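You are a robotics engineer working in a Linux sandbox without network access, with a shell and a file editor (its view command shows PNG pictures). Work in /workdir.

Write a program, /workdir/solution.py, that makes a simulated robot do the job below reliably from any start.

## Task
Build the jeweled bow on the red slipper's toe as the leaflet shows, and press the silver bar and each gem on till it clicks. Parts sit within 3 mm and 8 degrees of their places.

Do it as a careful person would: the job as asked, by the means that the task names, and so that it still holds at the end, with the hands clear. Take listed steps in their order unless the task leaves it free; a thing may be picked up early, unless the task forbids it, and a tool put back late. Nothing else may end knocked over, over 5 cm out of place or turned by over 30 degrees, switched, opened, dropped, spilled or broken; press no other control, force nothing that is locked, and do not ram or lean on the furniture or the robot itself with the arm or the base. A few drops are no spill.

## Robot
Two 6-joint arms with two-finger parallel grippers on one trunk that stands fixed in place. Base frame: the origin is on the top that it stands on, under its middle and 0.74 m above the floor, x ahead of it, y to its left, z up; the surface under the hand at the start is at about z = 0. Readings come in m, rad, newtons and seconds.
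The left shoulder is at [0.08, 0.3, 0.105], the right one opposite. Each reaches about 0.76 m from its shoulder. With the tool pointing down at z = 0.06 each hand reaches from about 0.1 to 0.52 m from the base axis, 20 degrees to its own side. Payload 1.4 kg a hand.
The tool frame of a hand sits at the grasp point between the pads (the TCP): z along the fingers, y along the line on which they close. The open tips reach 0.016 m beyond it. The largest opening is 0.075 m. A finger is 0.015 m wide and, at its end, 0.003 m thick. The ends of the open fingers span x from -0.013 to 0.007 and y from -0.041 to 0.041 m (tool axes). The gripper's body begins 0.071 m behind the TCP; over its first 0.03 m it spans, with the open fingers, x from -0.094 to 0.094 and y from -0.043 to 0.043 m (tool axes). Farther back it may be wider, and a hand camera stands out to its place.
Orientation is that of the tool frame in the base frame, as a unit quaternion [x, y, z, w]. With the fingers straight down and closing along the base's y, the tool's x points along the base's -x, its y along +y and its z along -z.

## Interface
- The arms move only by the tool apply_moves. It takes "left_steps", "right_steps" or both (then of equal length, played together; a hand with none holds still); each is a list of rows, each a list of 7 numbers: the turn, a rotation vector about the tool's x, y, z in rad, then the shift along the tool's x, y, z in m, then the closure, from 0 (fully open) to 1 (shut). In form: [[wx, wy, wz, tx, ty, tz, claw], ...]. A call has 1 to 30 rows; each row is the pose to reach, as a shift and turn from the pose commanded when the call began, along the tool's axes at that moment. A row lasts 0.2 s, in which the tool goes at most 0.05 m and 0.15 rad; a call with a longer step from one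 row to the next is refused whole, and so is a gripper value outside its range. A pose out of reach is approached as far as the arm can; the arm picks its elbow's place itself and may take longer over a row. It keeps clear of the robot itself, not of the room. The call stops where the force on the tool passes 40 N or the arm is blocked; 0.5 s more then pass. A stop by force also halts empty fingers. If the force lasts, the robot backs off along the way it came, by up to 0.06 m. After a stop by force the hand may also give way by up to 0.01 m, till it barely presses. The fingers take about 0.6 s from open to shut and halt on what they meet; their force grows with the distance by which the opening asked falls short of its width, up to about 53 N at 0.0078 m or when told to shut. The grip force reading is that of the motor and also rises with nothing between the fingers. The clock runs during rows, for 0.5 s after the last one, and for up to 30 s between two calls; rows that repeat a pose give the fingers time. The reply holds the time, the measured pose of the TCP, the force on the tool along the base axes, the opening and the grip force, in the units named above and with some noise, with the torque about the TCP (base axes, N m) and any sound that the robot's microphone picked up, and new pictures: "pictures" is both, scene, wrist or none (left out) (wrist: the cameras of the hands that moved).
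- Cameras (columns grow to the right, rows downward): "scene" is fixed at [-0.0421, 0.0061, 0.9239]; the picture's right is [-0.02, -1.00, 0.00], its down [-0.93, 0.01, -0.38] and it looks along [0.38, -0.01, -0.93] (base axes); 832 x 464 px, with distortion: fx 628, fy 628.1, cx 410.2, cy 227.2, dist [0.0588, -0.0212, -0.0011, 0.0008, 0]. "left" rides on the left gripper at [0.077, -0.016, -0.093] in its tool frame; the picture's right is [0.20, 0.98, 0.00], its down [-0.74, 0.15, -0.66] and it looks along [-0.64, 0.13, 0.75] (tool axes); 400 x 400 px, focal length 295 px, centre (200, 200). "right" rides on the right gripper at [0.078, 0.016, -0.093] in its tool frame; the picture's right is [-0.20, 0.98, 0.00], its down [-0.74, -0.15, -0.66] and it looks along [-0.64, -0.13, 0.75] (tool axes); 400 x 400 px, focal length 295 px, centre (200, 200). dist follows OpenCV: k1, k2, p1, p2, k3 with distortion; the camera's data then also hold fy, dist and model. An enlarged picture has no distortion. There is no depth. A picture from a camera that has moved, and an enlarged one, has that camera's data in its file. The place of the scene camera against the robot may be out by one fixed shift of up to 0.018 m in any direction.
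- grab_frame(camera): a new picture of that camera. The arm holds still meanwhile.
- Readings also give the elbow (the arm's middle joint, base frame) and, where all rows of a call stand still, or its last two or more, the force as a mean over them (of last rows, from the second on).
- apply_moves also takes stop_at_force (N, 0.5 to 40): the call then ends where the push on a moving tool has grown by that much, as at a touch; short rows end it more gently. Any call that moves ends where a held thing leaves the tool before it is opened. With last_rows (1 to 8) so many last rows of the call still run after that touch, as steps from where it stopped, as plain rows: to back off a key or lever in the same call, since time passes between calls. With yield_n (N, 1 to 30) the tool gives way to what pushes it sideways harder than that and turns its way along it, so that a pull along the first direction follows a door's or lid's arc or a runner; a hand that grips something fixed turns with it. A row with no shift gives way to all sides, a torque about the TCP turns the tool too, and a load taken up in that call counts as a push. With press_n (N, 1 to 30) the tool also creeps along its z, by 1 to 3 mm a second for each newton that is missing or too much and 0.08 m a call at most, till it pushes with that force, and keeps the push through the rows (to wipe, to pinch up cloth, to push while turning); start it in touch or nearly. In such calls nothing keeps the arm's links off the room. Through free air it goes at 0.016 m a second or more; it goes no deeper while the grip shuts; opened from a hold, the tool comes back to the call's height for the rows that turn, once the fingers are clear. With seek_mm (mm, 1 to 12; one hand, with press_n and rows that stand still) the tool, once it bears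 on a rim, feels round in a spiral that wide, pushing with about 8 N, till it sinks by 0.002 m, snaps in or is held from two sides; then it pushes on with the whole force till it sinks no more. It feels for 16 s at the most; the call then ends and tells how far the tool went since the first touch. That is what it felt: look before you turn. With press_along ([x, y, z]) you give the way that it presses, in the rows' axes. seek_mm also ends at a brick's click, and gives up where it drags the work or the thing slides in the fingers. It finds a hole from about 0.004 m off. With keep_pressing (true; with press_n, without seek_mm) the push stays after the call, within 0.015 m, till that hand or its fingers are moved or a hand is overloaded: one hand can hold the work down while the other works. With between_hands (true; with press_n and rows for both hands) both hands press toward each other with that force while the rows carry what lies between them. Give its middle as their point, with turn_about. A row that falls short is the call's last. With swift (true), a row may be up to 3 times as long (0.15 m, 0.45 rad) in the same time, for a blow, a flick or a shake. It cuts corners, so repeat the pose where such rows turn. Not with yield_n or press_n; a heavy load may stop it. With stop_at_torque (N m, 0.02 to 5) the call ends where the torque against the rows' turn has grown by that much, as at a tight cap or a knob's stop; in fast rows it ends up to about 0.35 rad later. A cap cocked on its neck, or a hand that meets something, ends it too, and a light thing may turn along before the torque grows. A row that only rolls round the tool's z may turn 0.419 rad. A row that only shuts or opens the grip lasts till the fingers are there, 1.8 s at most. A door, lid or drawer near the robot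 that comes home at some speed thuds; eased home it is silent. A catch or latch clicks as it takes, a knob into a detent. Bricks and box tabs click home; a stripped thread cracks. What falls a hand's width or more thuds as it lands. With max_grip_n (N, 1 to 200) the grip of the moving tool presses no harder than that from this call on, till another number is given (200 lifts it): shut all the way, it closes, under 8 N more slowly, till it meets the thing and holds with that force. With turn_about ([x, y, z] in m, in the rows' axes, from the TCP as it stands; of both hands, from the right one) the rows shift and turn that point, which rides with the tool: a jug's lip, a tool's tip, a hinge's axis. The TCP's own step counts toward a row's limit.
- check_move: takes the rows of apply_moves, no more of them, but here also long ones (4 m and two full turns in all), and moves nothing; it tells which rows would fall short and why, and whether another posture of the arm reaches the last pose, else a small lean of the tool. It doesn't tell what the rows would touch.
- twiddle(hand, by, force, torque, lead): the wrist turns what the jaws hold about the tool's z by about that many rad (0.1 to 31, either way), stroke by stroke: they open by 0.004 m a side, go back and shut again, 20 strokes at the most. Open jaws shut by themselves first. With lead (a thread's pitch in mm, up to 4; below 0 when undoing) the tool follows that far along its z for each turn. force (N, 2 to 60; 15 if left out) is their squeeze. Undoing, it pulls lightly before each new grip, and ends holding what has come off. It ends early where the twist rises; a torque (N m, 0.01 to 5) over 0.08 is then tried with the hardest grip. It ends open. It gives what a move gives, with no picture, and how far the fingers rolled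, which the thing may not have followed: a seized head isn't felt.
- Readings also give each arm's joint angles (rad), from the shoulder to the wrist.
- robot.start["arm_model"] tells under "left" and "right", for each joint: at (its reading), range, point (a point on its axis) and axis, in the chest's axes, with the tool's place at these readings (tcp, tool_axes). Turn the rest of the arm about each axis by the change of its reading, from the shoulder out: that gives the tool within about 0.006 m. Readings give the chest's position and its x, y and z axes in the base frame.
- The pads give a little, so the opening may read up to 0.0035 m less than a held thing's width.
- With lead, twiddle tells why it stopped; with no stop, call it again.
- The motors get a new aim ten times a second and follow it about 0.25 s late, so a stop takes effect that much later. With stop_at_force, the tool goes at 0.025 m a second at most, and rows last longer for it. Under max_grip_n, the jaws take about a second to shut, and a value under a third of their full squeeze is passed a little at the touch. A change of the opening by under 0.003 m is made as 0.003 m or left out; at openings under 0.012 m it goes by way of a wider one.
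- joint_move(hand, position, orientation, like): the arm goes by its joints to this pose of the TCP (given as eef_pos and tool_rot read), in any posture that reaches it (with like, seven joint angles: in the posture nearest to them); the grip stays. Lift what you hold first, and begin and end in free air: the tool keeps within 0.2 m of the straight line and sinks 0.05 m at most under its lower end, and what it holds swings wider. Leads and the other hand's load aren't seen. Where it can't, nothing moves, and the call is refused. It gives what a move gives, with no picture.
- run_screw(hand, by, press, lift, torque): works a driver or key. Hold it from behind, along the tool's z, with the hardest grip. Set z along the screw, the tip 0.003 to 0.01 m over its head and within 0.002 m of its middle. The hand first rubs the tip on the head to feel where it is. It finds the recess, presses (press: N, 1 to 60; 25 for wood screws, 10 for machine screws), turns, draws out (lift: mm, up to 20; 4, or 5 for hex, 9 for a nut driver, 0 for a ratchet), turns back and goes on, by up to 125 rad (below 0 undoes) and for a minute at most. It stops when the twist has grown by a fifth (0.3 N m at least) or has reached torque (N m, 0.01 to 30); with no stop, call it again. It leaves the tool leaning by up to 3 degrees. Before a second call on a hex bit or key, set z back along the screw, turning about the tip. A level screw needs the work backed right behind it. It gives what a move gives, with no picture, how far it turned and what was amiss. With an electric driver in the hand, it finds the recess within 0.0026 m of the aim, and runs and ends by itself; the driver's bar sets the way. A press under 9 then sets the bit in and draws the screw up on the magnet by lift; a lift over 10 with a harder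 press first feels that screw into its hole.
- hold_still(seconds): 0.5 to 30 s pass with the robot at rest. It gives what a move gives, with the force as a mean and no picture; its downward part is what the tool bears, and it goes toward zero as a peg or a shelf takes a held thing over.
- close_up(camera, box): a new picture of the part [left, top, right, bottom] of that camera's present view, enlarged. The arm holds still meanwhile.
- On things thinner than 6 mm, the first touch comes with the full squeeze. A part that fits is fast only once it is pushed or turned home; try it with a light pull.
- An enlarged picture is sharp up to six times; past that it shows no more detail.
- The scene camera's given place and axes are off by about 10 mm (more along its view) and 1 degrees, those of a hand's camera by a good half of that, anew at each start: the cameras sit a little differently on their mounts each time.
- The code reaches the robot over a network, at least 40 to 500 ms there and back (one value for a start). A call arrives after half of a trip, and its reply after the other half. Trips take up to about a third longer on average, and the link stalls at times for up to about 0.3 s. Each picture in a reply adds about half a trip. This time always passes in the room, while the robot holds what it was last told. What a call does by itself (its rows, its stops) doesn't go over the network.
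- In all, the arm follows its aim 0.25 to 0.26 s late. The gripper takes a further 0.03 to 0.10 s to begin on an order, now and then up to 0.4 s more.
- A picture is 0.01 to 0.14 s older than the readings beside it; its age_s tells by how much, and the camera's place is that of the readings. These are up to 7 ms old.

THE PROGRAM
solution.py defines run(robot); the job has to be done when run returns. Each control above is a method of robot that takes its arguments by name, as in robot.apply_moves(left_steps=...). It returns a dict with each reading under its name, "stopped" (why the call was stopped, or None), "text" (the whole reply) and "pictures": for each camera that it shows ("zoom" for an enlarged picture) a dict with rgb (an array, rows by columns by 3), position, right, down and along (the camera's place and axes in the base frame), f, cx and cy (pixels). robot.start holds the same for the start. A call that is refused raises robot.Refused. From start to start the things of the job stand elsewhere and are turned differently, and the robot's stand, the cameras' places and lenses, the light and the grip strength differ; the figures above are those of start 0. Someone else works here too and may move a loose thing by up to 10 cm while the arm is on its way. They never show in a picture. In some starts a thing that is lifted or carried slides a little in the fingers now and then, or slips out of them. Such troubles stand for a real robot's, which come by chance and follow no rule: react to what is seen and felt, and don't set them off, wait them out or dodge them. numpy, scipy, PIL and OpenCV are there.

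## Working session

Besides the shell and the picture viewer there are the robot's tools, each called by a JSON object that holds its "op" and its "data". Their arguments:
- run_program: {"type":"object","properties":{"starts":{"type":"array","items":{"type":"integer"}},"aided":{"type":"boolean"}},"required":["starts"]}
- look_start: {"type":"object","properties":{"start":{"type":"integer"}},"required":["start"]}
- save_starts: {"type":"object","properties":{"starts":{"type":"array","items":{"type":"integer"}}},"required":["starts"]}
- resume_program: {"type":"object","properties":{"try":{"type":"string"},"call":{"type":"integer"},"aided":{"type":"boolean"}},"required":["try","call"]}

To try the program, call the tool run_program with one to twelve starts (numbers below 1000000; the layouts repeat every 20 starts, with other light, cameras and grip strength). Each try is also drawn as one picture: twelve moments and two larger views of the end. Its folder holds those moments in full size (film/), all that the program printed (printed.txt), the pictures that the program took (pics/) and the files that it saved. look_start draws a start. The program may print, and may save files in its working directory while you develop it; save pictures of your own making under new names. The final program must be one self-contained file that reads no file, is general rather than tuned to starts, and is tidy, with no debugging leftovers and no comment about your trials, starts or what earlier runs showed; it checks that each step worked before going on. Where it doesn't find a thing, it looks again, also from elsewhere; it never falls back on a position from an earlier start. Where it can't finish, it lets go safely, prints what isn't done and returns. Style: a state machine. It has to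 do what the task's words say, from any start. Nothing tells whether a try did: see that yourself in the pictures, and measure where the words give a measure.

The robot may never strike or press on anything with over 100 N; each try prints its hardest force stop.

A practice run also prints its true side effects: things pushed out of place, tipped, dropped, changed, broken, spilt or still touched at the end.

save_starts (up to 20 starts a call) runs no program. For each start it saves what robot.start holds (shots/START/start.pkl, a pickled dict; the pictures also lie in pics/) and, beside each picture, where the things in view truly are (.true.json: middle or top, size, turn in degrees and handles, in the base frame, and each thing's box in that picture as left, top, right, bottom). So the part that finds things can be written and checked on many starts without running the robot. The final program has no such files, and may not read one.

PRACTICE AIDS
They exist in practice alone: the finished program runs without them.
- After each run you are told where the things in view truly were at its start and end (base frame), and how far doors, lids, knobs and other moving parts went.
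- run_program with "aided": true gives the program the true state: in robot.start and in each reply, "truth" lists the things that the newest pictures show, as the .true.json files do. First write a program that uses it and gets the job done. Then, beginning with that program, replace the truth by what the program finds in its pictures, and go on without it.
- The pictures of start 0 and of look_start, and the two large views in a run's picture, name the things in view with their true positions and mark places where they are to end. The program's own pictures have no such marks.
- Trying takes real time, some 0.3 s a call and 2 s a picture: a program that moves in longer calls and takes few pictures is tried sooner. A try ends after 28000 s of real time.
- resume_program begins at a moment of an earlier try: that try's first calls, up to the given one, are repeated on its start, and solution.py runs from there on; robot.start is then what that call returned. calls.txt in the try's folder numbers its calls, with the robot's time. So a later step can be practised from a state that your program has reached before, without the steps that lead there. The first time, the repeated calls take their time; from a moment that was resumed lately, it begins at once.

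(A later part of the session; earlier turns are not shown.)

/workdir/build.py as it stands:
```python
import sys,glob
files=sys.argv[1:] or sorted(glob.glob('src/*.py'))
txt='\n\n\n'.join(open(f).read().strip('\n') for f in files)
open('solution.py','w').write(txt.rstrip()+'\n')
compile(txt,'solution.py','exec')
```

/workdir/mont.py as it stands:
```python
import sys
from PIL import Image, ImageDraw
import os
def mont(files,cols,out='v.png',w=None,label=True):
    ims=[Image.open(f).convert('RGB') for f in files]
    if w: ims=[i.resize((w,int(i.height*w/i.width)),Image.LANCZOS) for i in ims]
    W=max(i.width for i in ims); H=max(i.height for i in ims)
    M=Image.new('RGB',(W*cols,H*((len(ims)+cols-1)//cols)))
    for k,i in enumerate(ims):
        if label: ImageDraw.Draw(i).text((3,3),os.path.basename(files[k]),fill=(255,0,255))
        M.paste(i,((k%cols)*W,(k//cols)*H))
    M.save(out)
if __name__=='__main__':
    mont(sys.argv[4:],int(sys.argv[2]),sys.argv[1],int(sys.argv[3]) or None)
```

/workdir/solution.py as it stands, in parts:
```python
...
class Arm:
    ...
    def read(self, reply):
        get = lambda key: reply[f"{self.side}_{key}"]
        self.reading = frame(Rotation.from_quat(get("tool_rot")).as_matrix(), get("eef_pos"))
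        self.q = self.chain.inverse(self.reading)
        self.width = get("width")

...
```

```bash
cd /workdir && sed -i 's/\btrials\b/guesses/g' src/*.py && python3 build.py && awk 'length>120{print FILENAME": "FNR": "$0}' src/*.py; python3 - <<'EOF'
import ast,re,collections
s=open('/workdir/solution.py').read(); t=ast.parse(s)
cnt=collections.Counter(re.findall(r'[A-Za-z_]\w*',s))
for n in ast.walk(t):
    if isinstance(n,(ast.FunctionDef,ast.ClassDef)) and cnt[n.name]<2: print('unused',n.name)
    if isinstance(n,ast.FunctionDef):
        st={x.id for x in ast.walk(n) if isinstance(x,ast.Name) and isinstance(x.ctx,ast.Store)}|{a.arg for a in n.args.args}
        ld={x.id for x in ast.walk(n) if isinstance(x,ast.Name) and isinstance(x.ctx,ast.Load)}
        if st-ld-{'_','self'}: print(n.name,st-ld-{'_','self'})
for n in t.body:
    if isinstance(n,ast.Assign):
        for x in ast.walk(n):
            if isinstance(x,ast.Name) and isinstance(x.ctx,ast.Store) and cnt[x.id]<2: print('unused',x.id)
EOF
sed -n 40,120p src/a_base.py; cat src/e_find.py
```

```text
def rotvec(R):
    return Rotation.from_matrix(R).as_rotvec()


def frame(R=None, p=(0, 0, 0)):
    T = np.eye(4)
    if R is not None:
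        T[:3, :3] = R
    T[:3, 3] = p
    return T


def frames(R, p):
    T = np.tile(np.eye(4), (len(R), 1, 1))
    T[:, :3, :3], T[:, :3, 3] = R, p
    return T


def flat(x, y, z=0.0, yaw=0.0):
    return frame(rot([0, 0, yaw]), (x, y, z))


def inv(T):
    return frame(T[:3, :3].T, -T[:3, :3].T @ T[:3, 3])


def carry(T, X):
    return np.asarray(X) @ T[:3, :3].T + T[:3, 3]


def shifted(T, d):
    T = T.copy()
    T[..., :3, 3] += d
    return T


def lifted(T, height):
    return shifted(T, np.multiply.outer(height, UP))


def step(x):
    """The motion with rotation vector x[:3] and shift x[3:]."""
    return frame(rot(x[:3]), x[3:])


def unstep(T):
    return np.r_[rotvec(T[:3, :3]), T[:3, 3]]


def adjoint(T):
    """Takes a small step in the axes of T into the axes in which T is given."""
    A = np.kron(np.eye(2), T[:3, :3])
    A[3:, :3] = np.cross(T[:3, 3], T[:3, :3].T).T
    return A


def between(A, B, s):
    R = A[:3, :3] @ rot(s * rotvec(A[:3, :3].T @ B[:3, :3]))
    return frame(R, A[:3, 3] + s * (B[:3, 3] - A[:3, 3]))


def apart(A, B):
    """Distance and angle between two poses."""
    x = unstep(inv(A) @ B)
    return np.linalg.norm(x[3:]), np.linalg.norm(x[:3])


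def grid(*axes):
    """Every combination of the values on these axes, one in a row."""
    return np.stack(np.meshgrid(*axes, indexing="ij"), -1).reshape(-1, len(axes))


def yaw_of(T):
    return np.arctan2(T[1, 0], T[0, 0])


def tilt_of(T):
    return np.arccos(np.clip(T[2, 2], -1, 1))


# ---------------------------------------------------------------- finding things anywhere

def resemblance(view, paint, blur):
    """For each pixel, how much it looks like the paint: 0 to 1."""
    shares = view.features(blur)[..., :3]
    warmth = shares[..., 0] - shares[..., 2]
    if paint == "wood":
        return np.clip((warmth - 0.05) / 0.08, 0, 1) * (warmth < 0.38)
    if paint in ("board", "paper"):
        bright = view.features(blur)[..., 3] > np.log(1.0 if paint == "board" else 1.6) + np.log(view.level)
        return np.clip(2 - np.linalg.norm(shares - TINT[PAINT[paint]], axis=2) / 0.05, 0, 1) * bright
    return np.clip(2 - np.linalg.norm(shares - TINT[PAINT[paint]], axis=2) / 0.12, 0, 1)


def best_place(view, T, marks, places):
    """The place (x, y, yaw, in the frame T of the camera's) at which the marks, points for each
    paint, fall best on their colours."""
    score = np.zeros(len(places))
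    c, s = np.cos(places[:, 2:]), np.sin(places[:, 2:])
    for paint, X in marks:
        image = np.pad(resemblance(view, paint, 2.0), 1)
        there = np.stack([places[:, :1] + c * X[:, 0] - s * X[:, 1],
                          places[:, 1:2] + s * X[:, 0] + c * X[:, 1], 0 * c + X[:, 2]], -1)
        uv = np.clip(view.project(carry(T, there)) + 1.5, 0, view.size + 1).astype(int)
        score += image[uv[..., 1], uv[..., 0]].mean(1)
    x, y, yaw = places[score.argmax()]
    return flat(x, y, 0, yaw)


def landmarks(scene, count):
    """Some points of each plain colour on the things of the scene, as seen from high above."""
    above = frame(np.diag([1.0, -1, -1]), (0, 0, 5))
    xy = np.random.default_rng(0).permutation(grid(np.arange(-0.14, 0.14, 0.006), np.arange(-0.3, 0.3, 0.006)))
    rays = np.c_[xy / 5, np.ones(len(xy))]
    depth, found = cast([(shape, above @ T) for shape, T in scene], rays)
    X = carry(above, rays * np.minimum(depth, 9)[:, None])
    return [(paint, X[found == PAINT[paint]][:count]) for paint in ("red", "gold", "blue", "board", "wood")]


def balance(view, T, scene):
    """Takes the board's grey as white, if enough of it is in view."""
    uv = grid(*(np.linspace(4, n - 5, 36) for n in view.size))
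    paint = cast([(shape, T @ P) for shape, P in scene], view.rays(uv))[1]
    colours = sample(view.rgb, uv[None])[0]
    for name in ("board", "pad"):
        seen = colours[(paint == PAINT[name]) & (colours.max(1) < 253) & (colours.sum(1) > 120)]
        if len(seen) >= 30:
            white = np.median(seen / seen.sum(1, keepdims=True), 0) / TINT[PAINT[name]]
            if np.abs(white / view.white - 1).max() < 0.25:
                view.set_white(white)
            return


def guess_white(view):
    """Takes the palest pixels for paper."""
    pixels = view.rgb.reshape(-1, 3)
    pixels = pixels[pixels.max(1) < 253]
    white = pixels[np.argsort(pixels.min(1))[-len(pixels) // 20:]].mean(0)
    view.set_white(3 * white / white.sum() * [0.96, 1, 1.04])


def find_board(view, kit):
    """The board's pose in the frame of the scene camera; `kit` is what should lie on it. The colours
    tell least about its distance, the less the flatter the view."""
    guess_white(view)
    scene = kit + [(TABLE, np.eye(4))]
    places = grid(np.arange(0.1, 0.6, 0.015), np.arange(-0.5, 0.55, 0.015), np.arange(-180, 180, 6) * DEG)
    fit = Fit(inv(view.pose) @ best_place(view, inv(view.pose), landmarks(scene, 30), places))
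    eye = inv(fit.T)[:3, 3]
    along_view = np.r_[0, 0, 0, 0.6 * DEG * eye * np.hypot(*eye[:2]) / eye[2]]
    for prior in (spread((1, 1, 2.5), (10, 10, 10)), spread(1, 4)):
        balance(view, fit.T, scene)
        fit = measure(view, fit.T, np.c_[prior, along_view], scene)
    return fit


def follow_board(view, T, prior, scene, hand):
    """The board's pose near T in the frame of a hand's camera. The whole scene leads to it; the board
    and the table, which come first in it, settle it."""
    balance(view, T, scene + [(shape, inv(T) @ P) for shape, P in hand])
    T = measure(view, T, prior, scene, hand).T
    return measure(view, T, prior, scene[:2], [(shape, T @ P) for shape, P in scene[2:]] + hand, wide=False)


def find_leaflet(view, T, others):
    """The leaflet's pose in the board's frame, which is at T in the camera's."""
    face = grid([0.004, 0.015, 0.05], np.linspace(-0.2, 0.2, 11))
    marks = [("paper", np.c_[face[:, 0] * 0.7, face[:, 1], face[:, 0] + 0.002]),
             ("wood", np.vstack([grid([-0.005, -0.012], np.linspace(-0.2, 0.2, 9), [0]),
                                 grid([-0.005, 0.02], [-0.23, -0.22, 0.22, 0.23], [0])]))]
    places = grid(np.arange(0.13, 0.22, 0.004), np.arange(-0.3, 0.3, 0.008), np.arange(-12, 13, 1.5) * DEG)
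    place = best_place(view, T, marks, places)
    others = [(shape, T @ P) for shape, P in others]
    fit = measure(view, T @ place, spread((0, 0, 1), (3, 8, 0)), [(LEAFLET, np.eye(4))], others)
    fit.T = inv(T) @ fit.T
    return fit
```

{"op": "run_program", "data": {"starts": [2000,2002,2003,2004,2005,2008,2010,2011,2012,2013,2015,2016]}}

```text
start 2000: the program ran to its end; ended at 526 s after 216 calls; force stops 0; side effects: none; picture: runs/042_start2000/film.png
truly, at the start (base frame, m): ribbon tail piece middle [0.295, 0.135, 0.023], turned -90.0 degrees; large bow middle [0.425, 0.2, 0.024], turned -90.0 degrees; small bow middle [0.435, -0.18, 0.023], turned -90.0 degrees; setting bar middle [0.31, 0.23, 0.024], turned 0.0 degrees; square gem middle [0.361, -0.061, 0.018], turned 27.0 degrees; round gem middle [0.225, -0.272, 0.006], turned -150.0 degrees; round gem middle [0.267, -0.159, 0.021], turned 159.0 degrees; round gem middle [0.477, -0.252, 0.018], turned -75.0 degrees; round gem middle [0.471, 0.075, 0.018], turned 159.0 degrees; bow leaflet middle [0.614, 0.104, 0.133], turned -86.0 degrees; flat glitter slipper middle [0.36, 0.01, 0.048], turned -90.0 degrees; bow work board middle [0.36, 0.01, 0.014], turned -90.0 degrees
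truly, at the end (base frame, m): ribbon tail piece middle [0.276, 0.012, 0.064], turned -91.0 degrees; large bow middle [0.296, 0.012, 0.07], turned 89.0 degrees; small bow middle [0.296, 0.012, 0.077], turned -91.0 degrees; setting bar middle [0.296, 0.011, 0.085], turned -91.0 degrees; square gem middle [0.296, 0.011, 0.092], turned -1.0 degrees; round gem middle [0.296, 0.031, 0.092], turned -105.0 degrees; round gem middle [0.295, -0.008, 0.092], turned -165.0 degrees; round gem middle [0.295, -0.026, 0.092], turned -46.0 degrees; round gem middle [0.297, 0.048, 0.092], turned -17.0 degrees; flat glitter slipper middle [0.358, 0.01, 0.048], turned -91.0 degrees; bow work board middle [0.36, 0.01, 0.014], turned -90.0 degrees; bow leaflet middle [0.614, 0.104, 0.133], turned -86.0 degrees

start 2002: the program ran to its end; ended at 543 s after 223 calls; force stops 0; side effects: none; picture: runs/042_start2002/film.png
truly, at the start (base frame, m): ribbon tail piece middle [0.295, 0.335, 0.023], turned -90.0 degrees; large bow middle [0.425, 0.4, 0.024], turned -90.0 degrees; small bow middle [0.435, 0.02, 0.023], turned -90.0 degrees; setting bar middle [0.31, 0.43, 0.024], turned 0.0 degrees; square gem middle [0.409, 0.286, 0.018], turned -69.0 degrees; round gem middle [0.293, -0.042, 0.021], turned -75.0 degrees; round gem middle [0.326, -0.066, 0.018], turned -170.0 degrees; round gem middle [0.233, -0.019, 0.006], turned -88.0 degrees; flat glitter slipper middle [0.36, 0.21, 0.048], turned -90.0 degrees; bow work board middle [0.36, 0.21, 0.014], turned -90.0 degrees; bow leaflet middle [0.607, 0.225, 0.133], turned -86.0 degrees
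truly, at the end (base frame, m): ribbon tail piece middle [0.278, 0.21, 0.064], turned -90.0 degrees; large bow middle [0.299, 0.21, 0.07], turned -90.0 degrees; small bow middle [0.298, 0.21, 0.077], turned -90.0 degrees; setting bar middle [0.298, 0.21, 0.085], turned -90.0 degrees; square gem middle [0.298, 0.21, 0.092], turned 0.0 degrees; round gem middle [0.298, 0.23, 0.092], turned 135.0 degrees; round gem middle [0.298, 0.191, 0.092], turned 74.0 degrees; round gem middle [0.299, 0.247, 0.092], turned -15.0 degrees; round gem middle [0.298, 0.173, 0.092], turned 135.0 degrees; flat glitter slipper middle [0.36, 0.209, 0.048], turned -91.0 degrees; bow work board middle [0.36, 0.21, 0.014], turned -90.0 degrees; bow leaflet middle [0.607, 0.225, 0.133], turned -86.0 degrees

start 2003: the program ran to its end; ended at 304 s after 126 calls; force stops 0; side effects: none; picture: runs/042_start2003/film.png
truly, at the start (base frame, m): ribbon tail piece middle [0.195, 0.435, 0.023], turned -90.0 degrees; large bow middle [0.325, 0.5, 0.024], turned -90.0 degrees; small bow middle [0.335, 0.12, 0.023], turned -90.0 degrees; setting bar middle [0.21, 0.53, 0.024], turned 0.0 degrees; round gem middle [0.212, 0.069, 0.021], turned 155.0 degrees; round gem middle [0.093, 0.127, 0.006], turned 58.0 degrees; round gem middle [0.3, 0.017, 0.006], turned -155.0 degrees; round gem middle [0.369, 0.381, 0.018], turned -95.0 degrees; bow leaflet middle [0.501, 0.324, 0.133], turned -89.0 degrees; flat glitter slipper middle [0.26, 0.31, 0.048], turned -90.0 degrees; bow work board middle [0.26, 0.31, 0.014], turned -90.0 degrees
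truly, at the end (base frame, m): ribbon tail piece middle [0.153, 0.287, 0.064], turned -122.0 degrees; large bow middle [0.17, 0.276, 0.07], turned -122.0 degrees; small bow middle [0.17, 0.276, 0.077], turned 58.0 degrees; setting bar middle [0.282, 0.464, 0.024], turned -33.0 degrees; square gem middle [0.124, 0.16, 0.021], turned 89.0 degrees; round gem middle [0.035, 0.075, 0.021], turned 122.0 degrees; round gem middle [-0.001, 0.168, 0.006], turned 42.0 degrees; round gem middle [0.248, -0.054, 0.006], turned -107.0 degrees; round gem middle [0.334, 0.253, 0.018], turned -127.0 degrees; flat glitter slipper middle [0.222, 0.242, 0.048], turned -123.0 degrees; bow work board middle [0.204, 0.252, 0.014], turned -123.0 degrees; bow leaflet middle [0.554, 0.303, 0.133], turned -90.0 degrees
Setback: the small bow does not lie in its seat
Setback: no hand can take the small bow where it lies
Setback: the left arm was stopped: stopped in row 8 (left hand): the arm was blocked (hand on something outside); the commanded pose is now the measured one
Setback: the left arm was stopped: stopped in row 11 (left hand): the held thing left the tool; the commanded pose is now the measured one
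Setback: no hand can take the small bow where it lies
Setback: no hand can take the small bow where it lies
Setback: no hand can take the small bow where it lies
Setback: no hand can take the small bow where it lies
Setback: no hand can take the small bow where it lies
Not done: the small bow is not fitted
Not done: the silver bar is not fitted
Not done: the red gem is not fitted
Not done: the green gem is not fitted
Not done: the green gem is not fitted
Not done: the blue gem is not fitted
Not done: the blue gem is not fitted

start 2004: the program ran to its end; ended at 625 s after 235 calls; force stops 0; side effects: none; picture: runs/042_start2004/film.png
truly, at the start (base frame, m): ribbon tail piece middle [0.295, 0.435, 0.023], turned -90.0 degrees; large bow middle [0.425, 0.5, 0.024], turned -90.0 degrees; small bow middle [0.435, 0.12, 0.023], turned -90.0 degrees; setting bar middle [0.31, 0.53, 0.024], turned 0.0 degrees; square gem middle [0.496, 0.146, 0.006], turned 159.0 degrees; round gem middle [0.231, 0.13, 0.006], turned 45.0 degrees; round gem middle [0.363, 0.036, 0.018], turned -132.0 degrees; round gem middle [0.421, 0.044, 0.018], turned 162.0 degrees; round gem middle [0.404, 0.39, 0.018], turned -85.0 degrees; flat glitter slipper middle [0.36, 0.31, 0.048], turned -90.0 degrees; bow work board middle [0.36, 0.31, 0.014], turned -90.0 degrees
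truly, at the end (base frame, m): ribbon tail piece middle [0.278, 0.308, 0.064], turned -89.0 degrees; large bow middle [0.298, 0.308, 0.07], turned -89.0 degrees; small bow middle [0.298, 0.308, 0.077], turned -89.0 degrees; setting bar middle [0.298, 0.308, 0.085], turned -89.0 degrees; square gem middle [0.298, 0.308, 0.092], turned 2.0 degrees; round gem middle [0.299, 0.289, 0.092], turned 135.0 degrees; round gem middle [0.298, 0.328, 0.092], turned 77.0 degrees; round gem middle [0.299, 0.271, 0.092], turned 16.0 degrees; round gem middle [0.298, 0.345, 0.092], turned 106.0 degrees; flat glitter slipper middle [0.36, 0.309, 0.048], turned -89.0 degrees; bow work board middle [0.36, 0.31, 0.014], turned -90.0 degrees

start 2005: the program ran to its end; ended at 633 s after 267 calls; force stops 0; side effects: none; picture: runs/042_start2005/film.png
truly, at the start (base frame, m): ribbon tail piece middle [0.245, 0.335, 0.023], turned -90.0 degrees; large bow middle [0.375, 0.4, 0.024], turned -90.0 degrees; small bow middle [0.385, 0.02, 0.023], turned -90.0 degrees; setting bar middle [0.26, 0.43, 0.024], turned 0.0 degrees; square gem middle [0.373, 0.31, 0.018], turned 18.0 degrees; round gem middle [0.327, -0.043, 0.018], turned -29.0 degrees; round gem middle [0.22, 0.119, 0.02], turned -125.0 degrees; round gem middle [0.184, 0.006, 0.006], turned -102.0 degrees; round gem middle [0.314, 0.272, 0.018], turned -60.0 degrees; flat glitter slipper middle [0.31, 0.21, 0.048], turned -90.0 degrees; bow work board middle [0.31, 0.21, 0.014], turned -90.0 degrees; bow leaflet middle [0.559, 0.336, 0.133], turned -93.0 degrees
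truly, at the end (base frame, m): ribbon tail piece middle [0.229, 0.209, 0.064], turned -89.0 degrees; large bow middle [0.249, 0.209, 0.07], turned -89.0 degrees; small bow middle [0.249, 0.209, 0.077], turned -89.0 degrees; setting bar middle [0.249, 0.208, 0.085], turned -91.0 degrees; square gem middle [0.249, 0.208, 0.092], turned -91.0 degrees; round gem middle [0.249, 0.228, 0.092], turned -136.0 degrees; round gem middle [0.248, 0.189, 0.092], turned -166.0 degrees; round gem middle [0.248, 0.171, 0.092], turned 163.0 degrees; round gem middle [0.249, 0.245, 0.092], turned 105.0 degrees; flat glitter slipper middle [0.311, 0.208, 0.048], turned -90.0 degrees; bow work board middle [0.31, 0.21, 0.014], turned -90.0 degrees; bow leaflet middle [0.559, 0.336, 0.133], turned -93.0 degrees

start 2008: the program ran to its end; ended at 523 s after 221 calls; force stops 0; side effects: none; picture: runs/042_start2008/film.png
truly, at the start (base frame, m): ribbon tail piece middle [0.195, 0.435, 0.023], turned -90.0 degrees; large bow middle [0.325, 0.5, 0.024], turned -90.0 degrees; small bow middle [0.335, 0.12, 0.023], turned -90.0 degrees; setting bar middle [0.21, 0.53, 0.024], turned 0.0 degrees; square gem middle [0.407, 0.121, 0.006], turned 12.0 degrees; round gem middle [0.272, 0.04, 0.018], turned 137.0 degrees; round gem middle [0.163, 0.085, 0.021], turned 157.0 degrees; round gem middle [0.18, 0.235, 0.018], turned -137.0 degrees; round gem middle [0.289, 0.243, 0.018], turned 135.0 degrees; bow leaflet middle [0.517, 0.297, 0.133], turned -91.0 degrees; flat glitter slipper middle [0.26, 0.31, 0.048], turned -90.0 degrees; bow work board middle [0.26, 0.31, 0.014], turned -90.0 degrees
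truly, at the end (base frame, m): ribbon tail piece middle [0.177, 0.311, 0.064], turned -91.0 degrees; large bow middle [0.197, 0.31, 0.07], turned -91.0 degrees; small bow middle [0.197, 0.31, 0.077], turned 89.0 degrees; setting bar middle [0.198, 0.311, 0.085], turned 91.0 degrees; square gem middle [0.198, 0.311, 0.092], turned -179.0 degrees; round gem middle [0.197, 0.33, 0.092], turned 15.0 degrees; round gem middle [0.198, 0.291, 0.092], turned 45.0 degrees; round gem middle [0.198, 0.274, 0.092], turned -135.0 degrees; round gem middle [0.197, 0.348, 0.092], turned -73.0 degrees; flat glitter slipper middle [0.26, 0.31, 0.048], turned -91.0 degrees; bow work board middle [0.26, 0.31, 0.014], turned -90.0 degrees; bow leaflet middle [0.518, 0.297, 0.133], turned -91.0 degrees

start 2010: the program ran to its end; ended at 651 s after 237 calls; force stops 0; side effects: none; picture: runs/042_start2010/film.png
truly, at the start (base frame, m): ribbon tail piece middle [0.295, 0.335, 0.023], turned -90.0 degrees; large bow middle [0.425, 0.4, 0.024], turned -90.0 degrees; small bow middle [0.435, 0.02, 0.023], turned -90.0 degrees; setting bar middle [0.31, 0.43, 0.024], turned 0.0 degrees; square gem middle [0.396, 0.102, 0.018], turned 90.0 degrees; round gem middle [0.439, -0.069, 0.018], turned 4.0 degrees; round gem middle [0.329, -0.121, 0.006], turned 179.0 degrees; round gem middle [0.313, 0.103, 0.021], turned -117.0 degrees; flat glitter slipper middle [0.36, 0.21, 0.048], turned -90.0 degrees; bow work board middle [0.36, 0.21, 0.014], turned -90.0 degrees; bow leaflet middle [0.621, 0.251, 0.133], turned -92.0 degrees
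truly, at the end (base frame, m): ribbon tail piece middle [0.276, 0.212, 0.064], turned -92.0 degrees; large bow middle [0.296, 0.211, 0.07], turned -92.0 degrees; small bow middle [0.296, 0.211, 0.077], turned -92.0 degrees; setting bar middle [0.296, 0.211, 0.085], turned -91.0 degrees; square gem middle [0.296, 0.211, 0.092], turned 179.0 degrees; round gem middle [0.296, 0.231, 0.092], turned 14.0 degrees; round gem middle [0.296, 0.192, 0.092], turned 164.0 degrees; round gem middle [0.295, 0.174, 0.092], turned -16.0 degrees; round gem middle [0.297, 0.248, 0.092], turned -107.0 degrees; flat glitter slipper middle [0.358, 0.21, 0.048], turned -91.0 degrees; bow work board middle [0.36, 0.21, 0.014], turned -90.0 degrees; bow leaflet middle [0.621, 0.251, 0.133], turned -92.0 degrees

start 2011: the program ran to its end; ended at 532 s after 230 calls; force stops 0; side effects: none; picture: runs/042_start2011/film.png
truly, at the start (base frame, m): ribbon tail piece middle [0.245, 0.435, 0.023], turned -90.0 degrees; large bow middle [0.375, 0.5, 0.024], turned -90.0 degrees; small bow middle [0.385, 0.12, 0.023], turned -90.0 degrees; setting bar middle [0.26, 0.53, 0.024], turned 0.0 degrees; square gem middle [0.326, 0.171, 0.019], turned -40.0 degrees; round gem middle [0.211, 0.134, 0.021], turned 93.0 degrees; round gem middle [0.207, 0.227, 0.018], turned -169.0 degrees; round gem middle [0.199, 0.098, 0.02], turned 102.0 degrees; round gem middle [0.367, 0.214, 0.018], turned -11.0 degrees; flat glitter slipper middle [0.31, 0.31, 0.048], turned -90.0 degrees; bow work board middle [0.31, 0.31, 0.014], turned -90.0 degrees
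truly, at the end (base frame, m): ribbon tail piece middle [0.23, 0.306, 0.064], turned -88.0 degrees; large bow middle [0.25, 0.308, 0.07], turned -89.0 degrees; small bow middle [0.25, 0.308, 0.077], turned -89.0 degrees; setting bar middle [0.25, 0.308, 0.085], turned -90.0 degrees; square gem middle [0.25, 0.308, 0.092], turned 0.0 degrees; round gem middle [0.25, 0.327, 0.092], turned -135.0 degrees; round gem middle [0.25, 0.288, 0.092], turned -165.0 degrees; round gem middle [0.25, 0.345, 0.092], turned -14.0 degrees; round gem middle [0.25, 0.271, 0.092], turned 135.0 degrees; flat glitter slipper middle [0.312, 0.309, 0.048], turned -89.0 degrees; bow work board middle [0.31, 0.31, 0.014], turned -90.0 degrees

start 2012: the program ran to its end; ended at 489 s after 215 calls; force stops 0; side effects: none; picture: runs/042_start2012/film.png
truly, at the start (base frame, m): ribbon tail piece middle [0.245, 0.435, 0.023], turned -90.0 degrees; large bow middle [0.375, 0.5, 0.024], turned -90.0 degrees; small bow middle [0.385, 0.12, 0.023], turned -90.0 degrees; setting bar middle [0.26, 0.53, 0.024], turned 0.0 degrees; square gem middle [0.362, 0.211, 0.018], turned -93.0 degrees; round gem middle [0.219, 0.134, 0.021], turned 55.0 degrees; round gem middle [0.179, 0.075, 0.006], turned -68.0 degrees; round gem middle [0.215, 0.044, 0.018], turned 5.0 degrees; round gem middle [0.312, 0.183, 0.021], turned 132.0 degrees; flat glitter slipper middle [0.31, 0.31, 0.048], turned -90.0 degrees; bow work board middle [0.31, 0.31, 0.014], turned -90.0 degrees; bow leaflet middle [0.559, 0.264, 0.133], turned -87.0 degrees
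truly, at the end (base frame, m): ribbon tail piece middle [0.23, 0.308, 0.064], turned -90.0 degrees; large bow middle [0.25, 0.308, 0.07], turned -90.0 degrees; small bow middle [0.25, 0.308, 0.077], turned -90.0 degrees; setting bar middle [0.25, 0.309, 0.085], turned -90.0 degrees; square gem middle [0.25, 0.309, 0.092], turned 0.0 degrees; round gem middle [0.25, 0.289, 0.092], turned -46.0 degrees; round gem middle [0.25, 0.328, 0.092], turned -165.0 degrees; round gem middle [0.25, 0.346, 0.092], turned -75.0 degrees; round gem middle [0.25, 0.272, 0.092], turned -165.0 degrees; flat glitter slipper middle [0.312, 0.309, 0.048], turned -90.0 degrees; bow work board middle [0.31, 0.31, 0.014], turned -90.0 degrees; bow leaflet middle [0.559, 0.264, 0.133], turned -87.0 degrees

start 2013: the program ran to its end; ended at 601 s after 253 calls; force stops 0; side effects: none; picture: runs/042_start2013/film.png
truly, at the start (base frame, m): ribbon tail piece middle [0.295, 0.335, 0.023], turned -90.0 degrees; large bow middle [0.425, 0.4, 0.024], turned -90.0 degrees; small bow middle [0.435, 0.02, 0.023], turned -90.0 degrees; setting bar middle [0.31, 0.43, 0.024], turned 0.0 degrees; square gem middle [0.351, 0.031, 0.021], turned 41.0 degrees; round gem middle [0.389, -0.025, 0.018], turned -8.0 degrees; round gem middle [0.402, -0.129, 0.006], turned 6.0 degrees; flat glitter slipper middle [0.36, 0.21, 0.048], turned -90.0 degrees; bow work board middle [0.36, 0.21, 0.014], turned -90.0 degrees; bow leaflet middle [0.615, 0.158, 0.133], turned -91.0 degrees
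truly, at the end (base frame, m): ribbon tail piece middle [0.28, 0.208, 0.064], turned -90.0 degrees; large bow middle [0.3, 0.208, 0.07], turned -90.0 degrees; small bow middle [0.3, 0.208, 0.077], turned -90.0 degrees; setting bar middle [0.3, 0.209, 0.085], turned -90.0 degrees; square gem middle [0.3, 0.209, 0.092], turned 0.0 degrees; round gem middle [0.3, 0.189, 0.092], turned -166.0 degrees; round gem middle [0.3, 0.228, 0.092], turned -15.0 degrees; round gem middle [0.3, 0.246, 0.092], turned 135.0 degrees; round gem middle [0.3, 0.172, 0.092], turned -76.0 degrees; flat glitter slipper middle [0.362, 0.209, 0.048], turned -90.0 degrees; bow work board middle [0.36, 0.21, 0.014], turned -90.0 degrees; bow leaflet middle [0.615, 0.158, 0.133], turned -91.0 degrees

start 2015: the program ran to its end; ended at 716 s after 322 calls; force stops 0; side effects: none; picture: runs/042_start2015/film.png
truly, at the start (base frame, m): ribbon tail piece middle [0.245, 0.435, 0.023], turned -90.0 degrees; large bow middle [0.375, 0.5, 0.024], turned -90.0 degrees; small bow middle [0.385, 0.12, 0.023], turned -90.0 degrees; setting bar middle [0.26, 0.53, 0.024], turned 0.0 degrees; square gem middle [0.458, 0.251, 0.006], turned 177.0 degrees; round gem middle [0.201, 0.178, 0.02], turned -109.0 degrees; round gem middle [0.211, 0.219, 0.02], turned -82.0 degrees; round gem middle [0.237, 0.107, 0.021], turned -109.0 degrees; round gem middle [0.451, 0.481, 0.006], turned 75.0 degrees; flat glitter slipper middle [0.31, 0.31, 0.048], turned -90.0 degrees; bow work board middle [0.31, 0.31, 0.014], turned -90.0 degrees
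truly, at the end (base frame, m): ribbon tail piece middle [0.229, 0.306, 0.064], turned -89.0 degrees; large bow middle [0.25, 0.307, 0.07], turned -89.0 degrees; small bow middle [0.25, 0.307, 0.077], turned -89.0 degrees; setting bar middle [0.249, 0.307, 0.085], turned -89.0 degrees; square gem middle [0.249, 0.307, 0.092], turned 1.0 degrees; round gem middle [0.25, 0.288, 0.092], turned 135.0 degrees; round gem middle [0.249, 0.327, 0.092], turned 76.0 degrees; round gem middle [0.25, 0.27, 0.092], turned -75.0 degrees; round gem middle [0.248, 0.344, 0.092], turned 136.0 degrees; flat glitter slipper middle [0.311, 0.309, 0.048], turned -89.0 degrees; bow work board middle [0.31, 0.31, 0.014], turned -90.0 degrees

start 2016: the program ran to its end; ended at 434 s after 201 calls; force stops 0; side effects: none; picture: runs/042_start2016/film.png
truly, at the start (base frame, m): ribbon tail piece middle [0.195, 0.385, 0.023], turned -90.0 degrees; large bow middle [0.325, 0.45, 0.024], turned -90.0 degrees; small bow middle [0.335, 0.07, 0.023], turned -90.0 degrees; setting bar middle [0.21, 0.48, 0.024], turned 0.0 degrees; square gem middle [0.234, 0.128, 0.021], turned 143.0 degrees; round gem middle [0.148, 0.005, 0.018], turned 55.0 degrees; round gem middle [0.165, 0.058, 0.021], turned 165.0 degrees; round gem middle [0.322, -0.003, 0.018], turned -25.0 degrees; round gem middle [0.249, 0.349, 0.018], turned -149.0 degrees; flat glitter slipper middle [0.26, 0.26, 0.048], turned -90.0 degrees; bow work board middle [0.26, 0.26, 0.014], turned -90.0 degrees
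truly, at the end (base frame, m): ribbon tail piece middle [0.178, 0.258, 0.064], turned -88.0 degrees; large bow middle [0.198, 0.258, 0.07], turned 91.0 degrees; small bow middle [0.198, 0.258, 0.077], turned -89.0 degrees; setting bar middle [0.198, 0.258, 0.085], turned -90.0 degrees; square gem middle [0.198, 0.258, 0.092], turned 90.0 degrees; round gem middle [0.198, 0.278, 0.092], turned -75.0 degrees; round gem middle [0.198, 0.239, 0.092], turned -164.0 degrees; round gem middle [0.198, 0.295, 0.092], turned 105.0 degrees; round gem middle [0.198, 0.221, 0.092], turned 76.0 degrees; flat glitter slipper middle [0.26, 0.259, 0.048], turned -89.0 degrees; bow work board middle [0.26, 0.26, 0.014], turned -90.0 degrees
```

```bash
cd /workdir; cp -r src keep/src_042; ls runs/042_start2003 runs/042_start2003/pics | grep -v json | tr '\n' ' '; sed -n 55,126p runs/042_start2003/calls.txt | cut -c1-150
```

```text
runs/042_start2003: calls.txt film film.png pics printed.txt solution.py  runs/042_start2003/pics: 000_left.png 000_right.png 000_scene.png 001_zoom.png 005_zoom.png 006_left.png 007_left.png 008_left.png 010_left.png 012_left.png 013_zoom.png 014_left.png 016_zoom.png 025_left.png 026_zoom.png 034_left.png 036_zoom.png 037_left.png 039_zoom.png 048_left.png 049_zoom.png 057_left.png 059_zoom.png 062_left.png 063_zoom.png 074_left.png 075_zoom.png 083_left.png 084_zoom.png 085_left.png 086_zoom.png 087_zoom.png 090_left.png 091_zoom.png 092_zoom.png 095_left.png 096_zoom.png 097_zoom.png 100_left.png 101_zoom.png 102_zoom.png 105_left.png 106_zoom.png 114_left.png 119_left.png 120_left.png 122_zoom.png 123_zoom.png 124_left.png 125_zoom.png 126_zoom.png 129_left.png 130_zoom.png 131_left.png 132_zoom.png 133_zoom.png 134_left.png 135_zoom.png 136_zoom.png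 138_left.png 139_zoom.png 140_left.png 141_zoom.png 142_left.png 143_zoom.png 144_left.png 146_zoom.png 147_left.png 148_zoom.png 149_left.png 150_zoom.png 151_left.png 152_zoom.png 153_zoom.png 154_left.png 156_zoom.png 55 135.2 s apply_moves
56 135.6 s close_up
57 139.0 s apply_moves
58 142.0 s apply_moves
59 144.9 s apply_moves
60 146.0 s apply_moves
61 147.9 s apply_moves
62 150.6 s apply_moves
63 151.1 s close_up
64 154.0 s apply_moves
65 154.6 s close_up
66 155.3 s close_up
67 162.8 s apply_moves
68 164.5 s apply_moves
69 165.0 s close_up
70 166.1 s close_up
71 173.7 s apply_moves
72 175.4 s apply_moves
73 175.9 s close_up
74 176.6 s close_up
75 184.0 s apply_moves
76 185.7 s apply_moves
77 186.2 s close_up
78 187.2 s close_up
79 194.8 s apply_moves
80 196.1 s apply_moves
81 196.6 s close_up
82 198.0 s check_move
83 201.4 s apply_moves
84 204.5 s apply_moves
85 205.8 s apply_moves
86 208.2 s apply_moves
87 215.4 s apply_moves
88 218.2 s apply_moves
89 219.4 s apply_moves
90 222.9 s apply_moves
91 224.0 s apply_moves
92 229.1 s apply_moves
93 230.7 s apply_moves
94 231.1 s close_up
95 231.8 s close_up
96 238.3 s apply_moves
97 238.8 s close_up
98 240.1 s close_up
99 247.6 s apply_moves
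100 249.5 s apply_moves
101 250.0 s close_up
102 252.5 s apply_moves
103 252.9 s close_up
104 254.5 s close_up
105 260.0 s apply_moves
106 260.5 s close_up
107 261.7 s close_up
108 266.5 s apply_moves
109 266.9 s close_up
110 269.8 s apply_moves
111 270.3 s close_up
112 274.3 s apply_moves
113 274.8 s close_up
114 278.3 s apply_moves
115 278.8 s close_up
116 282.9 s apply_moves
117 283.4 s close_up
118 286.9 s apply_moves
119 287.4 s close_up
120 291.4 s apply_moves
121 291.8 s close_up
122 292.4 s close_up
123 298.1 s apply_moves
124 298.6 s close_up
125 302.8 s apply_moves
126 304.3 s apply_moves
```

View /workdir/runs/042_start2003/film.png

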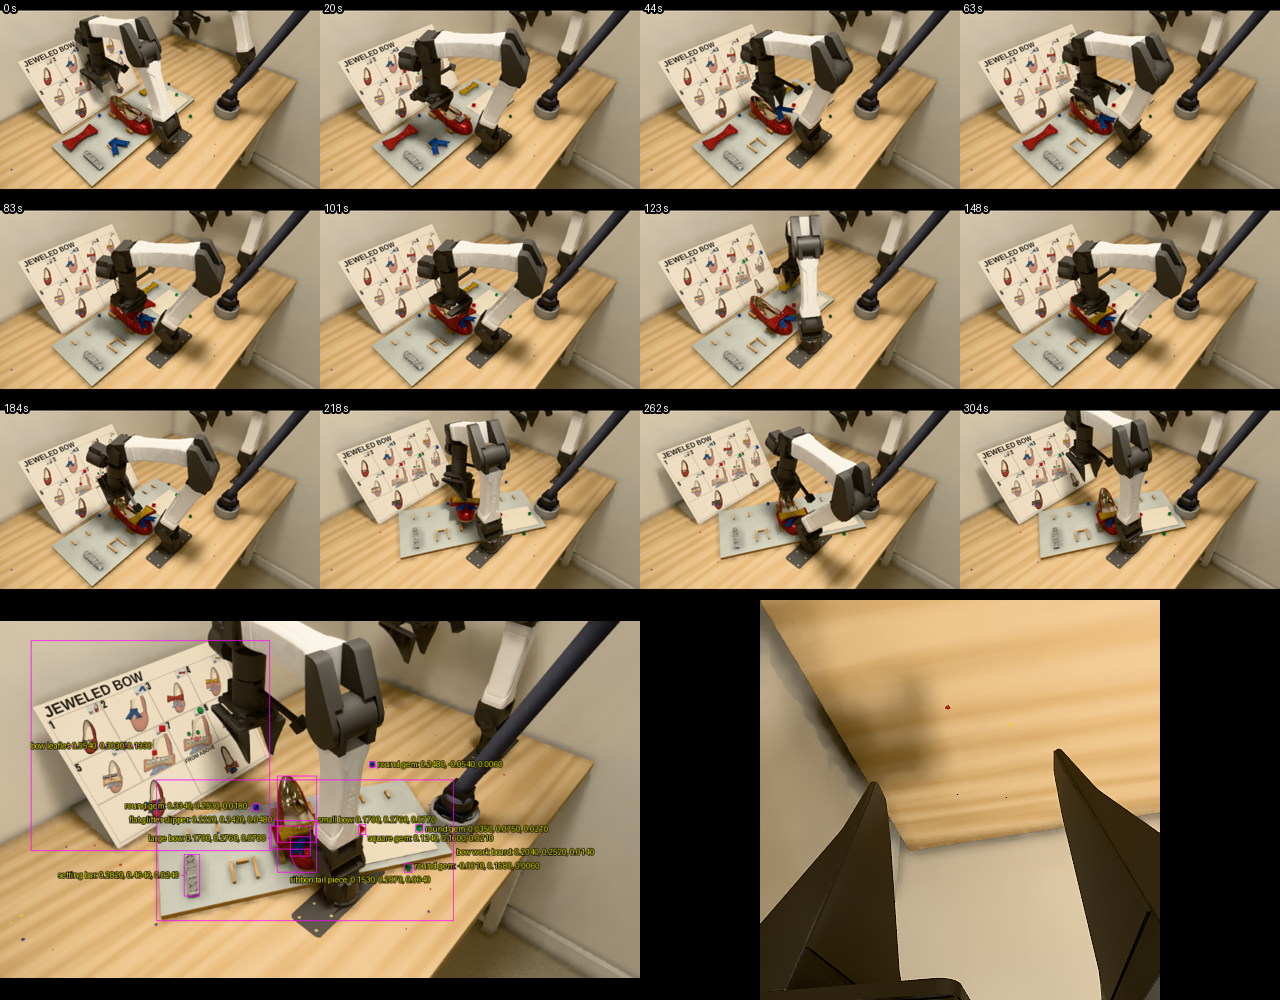

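```bash
cd /workdir/runs/042_start2003/pics && python3 /workdir/mont.py /workdir/a.png 4 400 074_left.png 075_zoom.png 083_left.png 084_zoom.png 085_left.png 086_zoom.png 090_left.png 091_zoom.png 095_left.png 096_zoom.png 100_left.png 101_zoom.png; cd /workdir; python3 build.py src/*.py dev/hook.py
```

```text
(no output)
```

View /workdir/a.png

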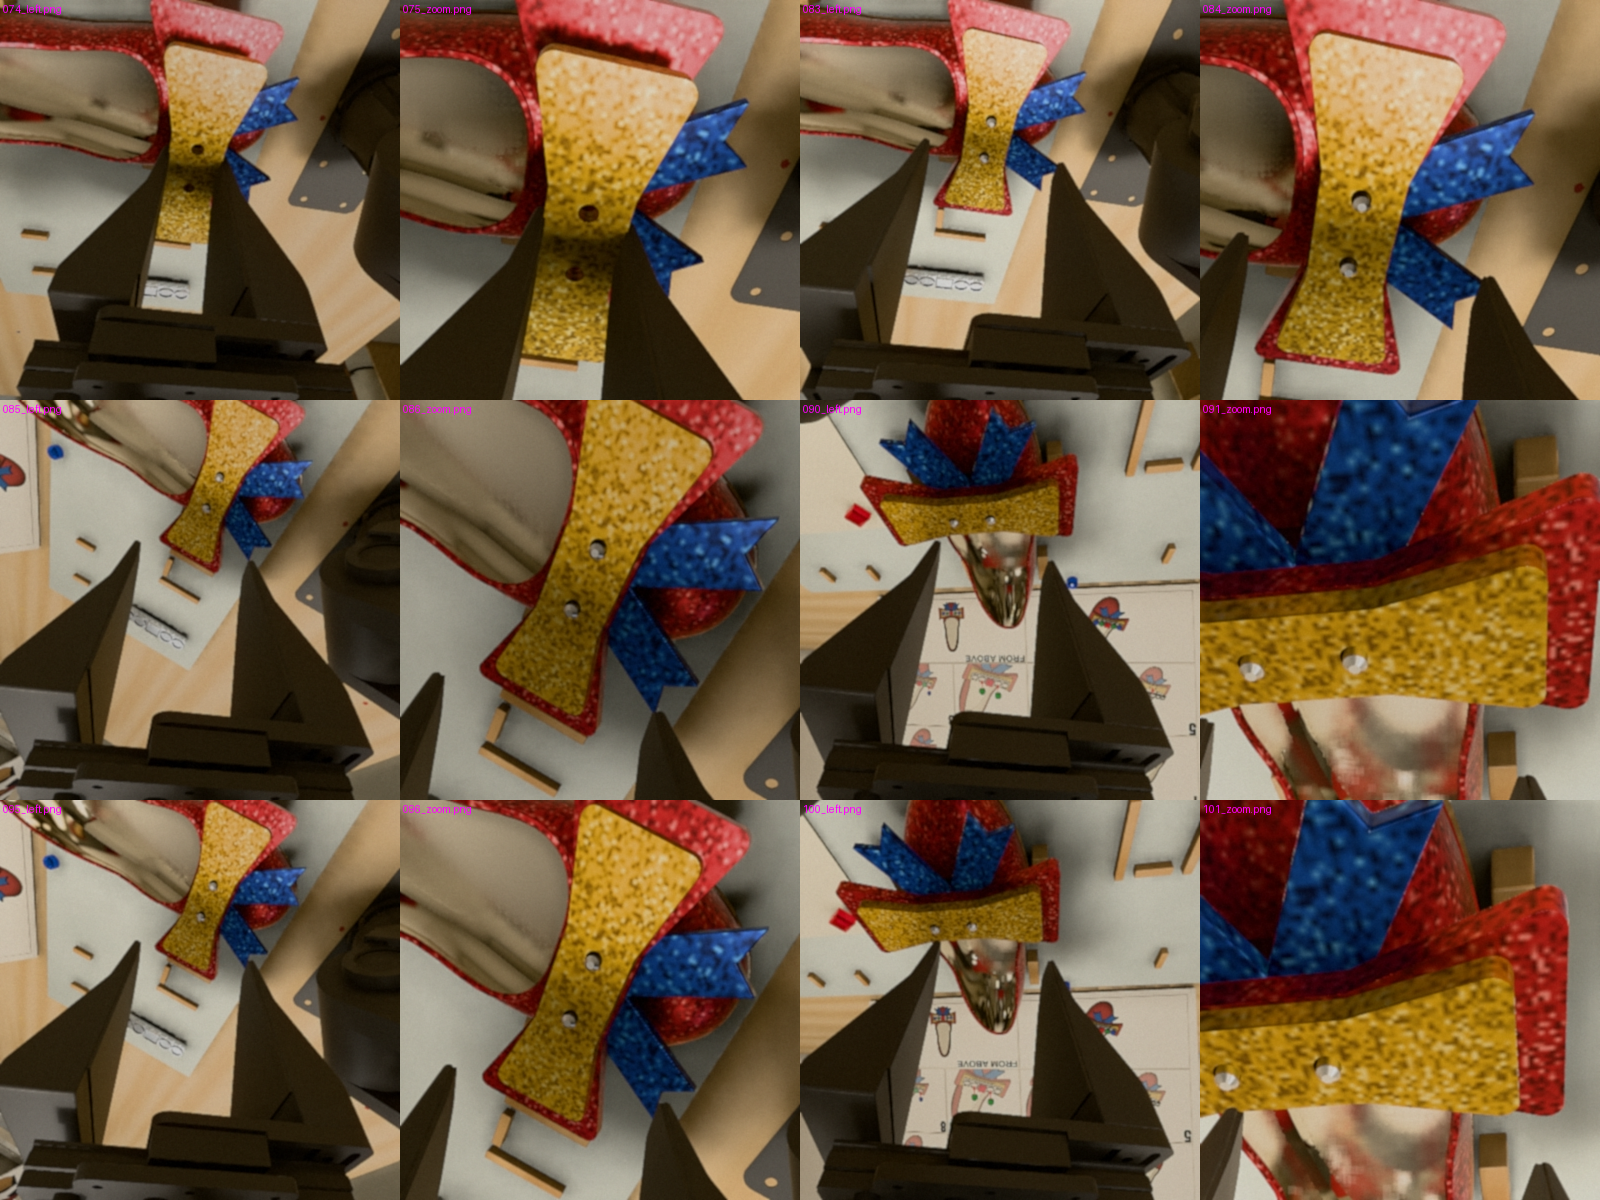

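{"op": "run_program", "data": {"starts": [2003]}}

```text
start 2003: the program ran to its end; ended at 591 s after 236 calls; force stops 1, the hardest at 41 N; side effects: none; picture: runs/043_start2003/film.png
truly, at the start (base frame, m): ribbon tail piece middle [0.195, 0.435, 0.023], turned -90.0 degrees; large bow middle [0.325, 0.5, 0.024], turned -90.0 degrees; small bow middle [0.335, 0.12, 0.023], turned -90.0 degrees; setting bar middle [0.21, 0.53, 0.024], turned 0.0 degrees; round gem middle [0.212, 0.069, 0.021], turned 155.0 degrees; round gem middle [0.093, 0.127, 0.006], turned 58.0 degrees; round gem middle [0.3, 0.017, 0.006], turned -155.0 degrees; round gem middle [0.369, 0.381, 0.018], turned -95.0 degrees; bow leaflet middle [0.501, 0.324, 0.133], turned -89.0 degrees; flat glitter slipper middle [0.26, 0.31, 0.048], turned -90.0 degrees; bow work board middle [0.26, 0.31, 0.014], turned -90.0 degrees
truly, at the end (base frame, m): ribbon tail piece middle [0.164, 0.435, 0.07], turned -141.0 degrees; large bow middle [0.176, 0.42, 0.079], turned -141.0 degrees; small bow middle [0.161, 0.329, 0.015], turned 142.0 degrees; setting bar middle [0.21, 0.53, 0.024], turned 0.0 degrees; square gem middle [0.242, 0.189, 0.021], turned 122.0 degrees; round gem middle [0.093, 0.127, 0.006], turned 58.0 degrees; round gem middle [0.369, 0.381, 0.018], turned -95.0 degrees; flat glitter slipper middle [0.216, 0.369, 0.063], turned -140.0 degrees; bow work board middle [0.26, 0.31, 0.014], turned -90.0 degrees; bow leaflet middle [0.501, 0.324, 0.133], turned -89.0 degrees
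Setback: the small bow does not lie in its seat
Setback: the small bow does not go into its seat
Setback: the left arm was stopped: stopped in row 3 (left hand): the force on the tool passed its limit at 41 N (the readings are from after the stop); the commanded pose is now the measured one
Setback: the small bow does not lie in its seat
Setback: no hand can take the small bow where it lies
Setback: no hand can take the small bow where it lies
Setback: no hand can take the small bow where it lies
Setback: no hand can take the small bow where it lies
Setback: no hand can take the small bow where it lies
Not done: the small bow is not fitted
Not done: the silver bar is not fitted
Not done: the red gem is not fitted
Not done: the green gem is not fitted
Not done: the green gem is not fitted
Not done: the blue gem is not fitted
Not done: the blue gem is not fitted
```

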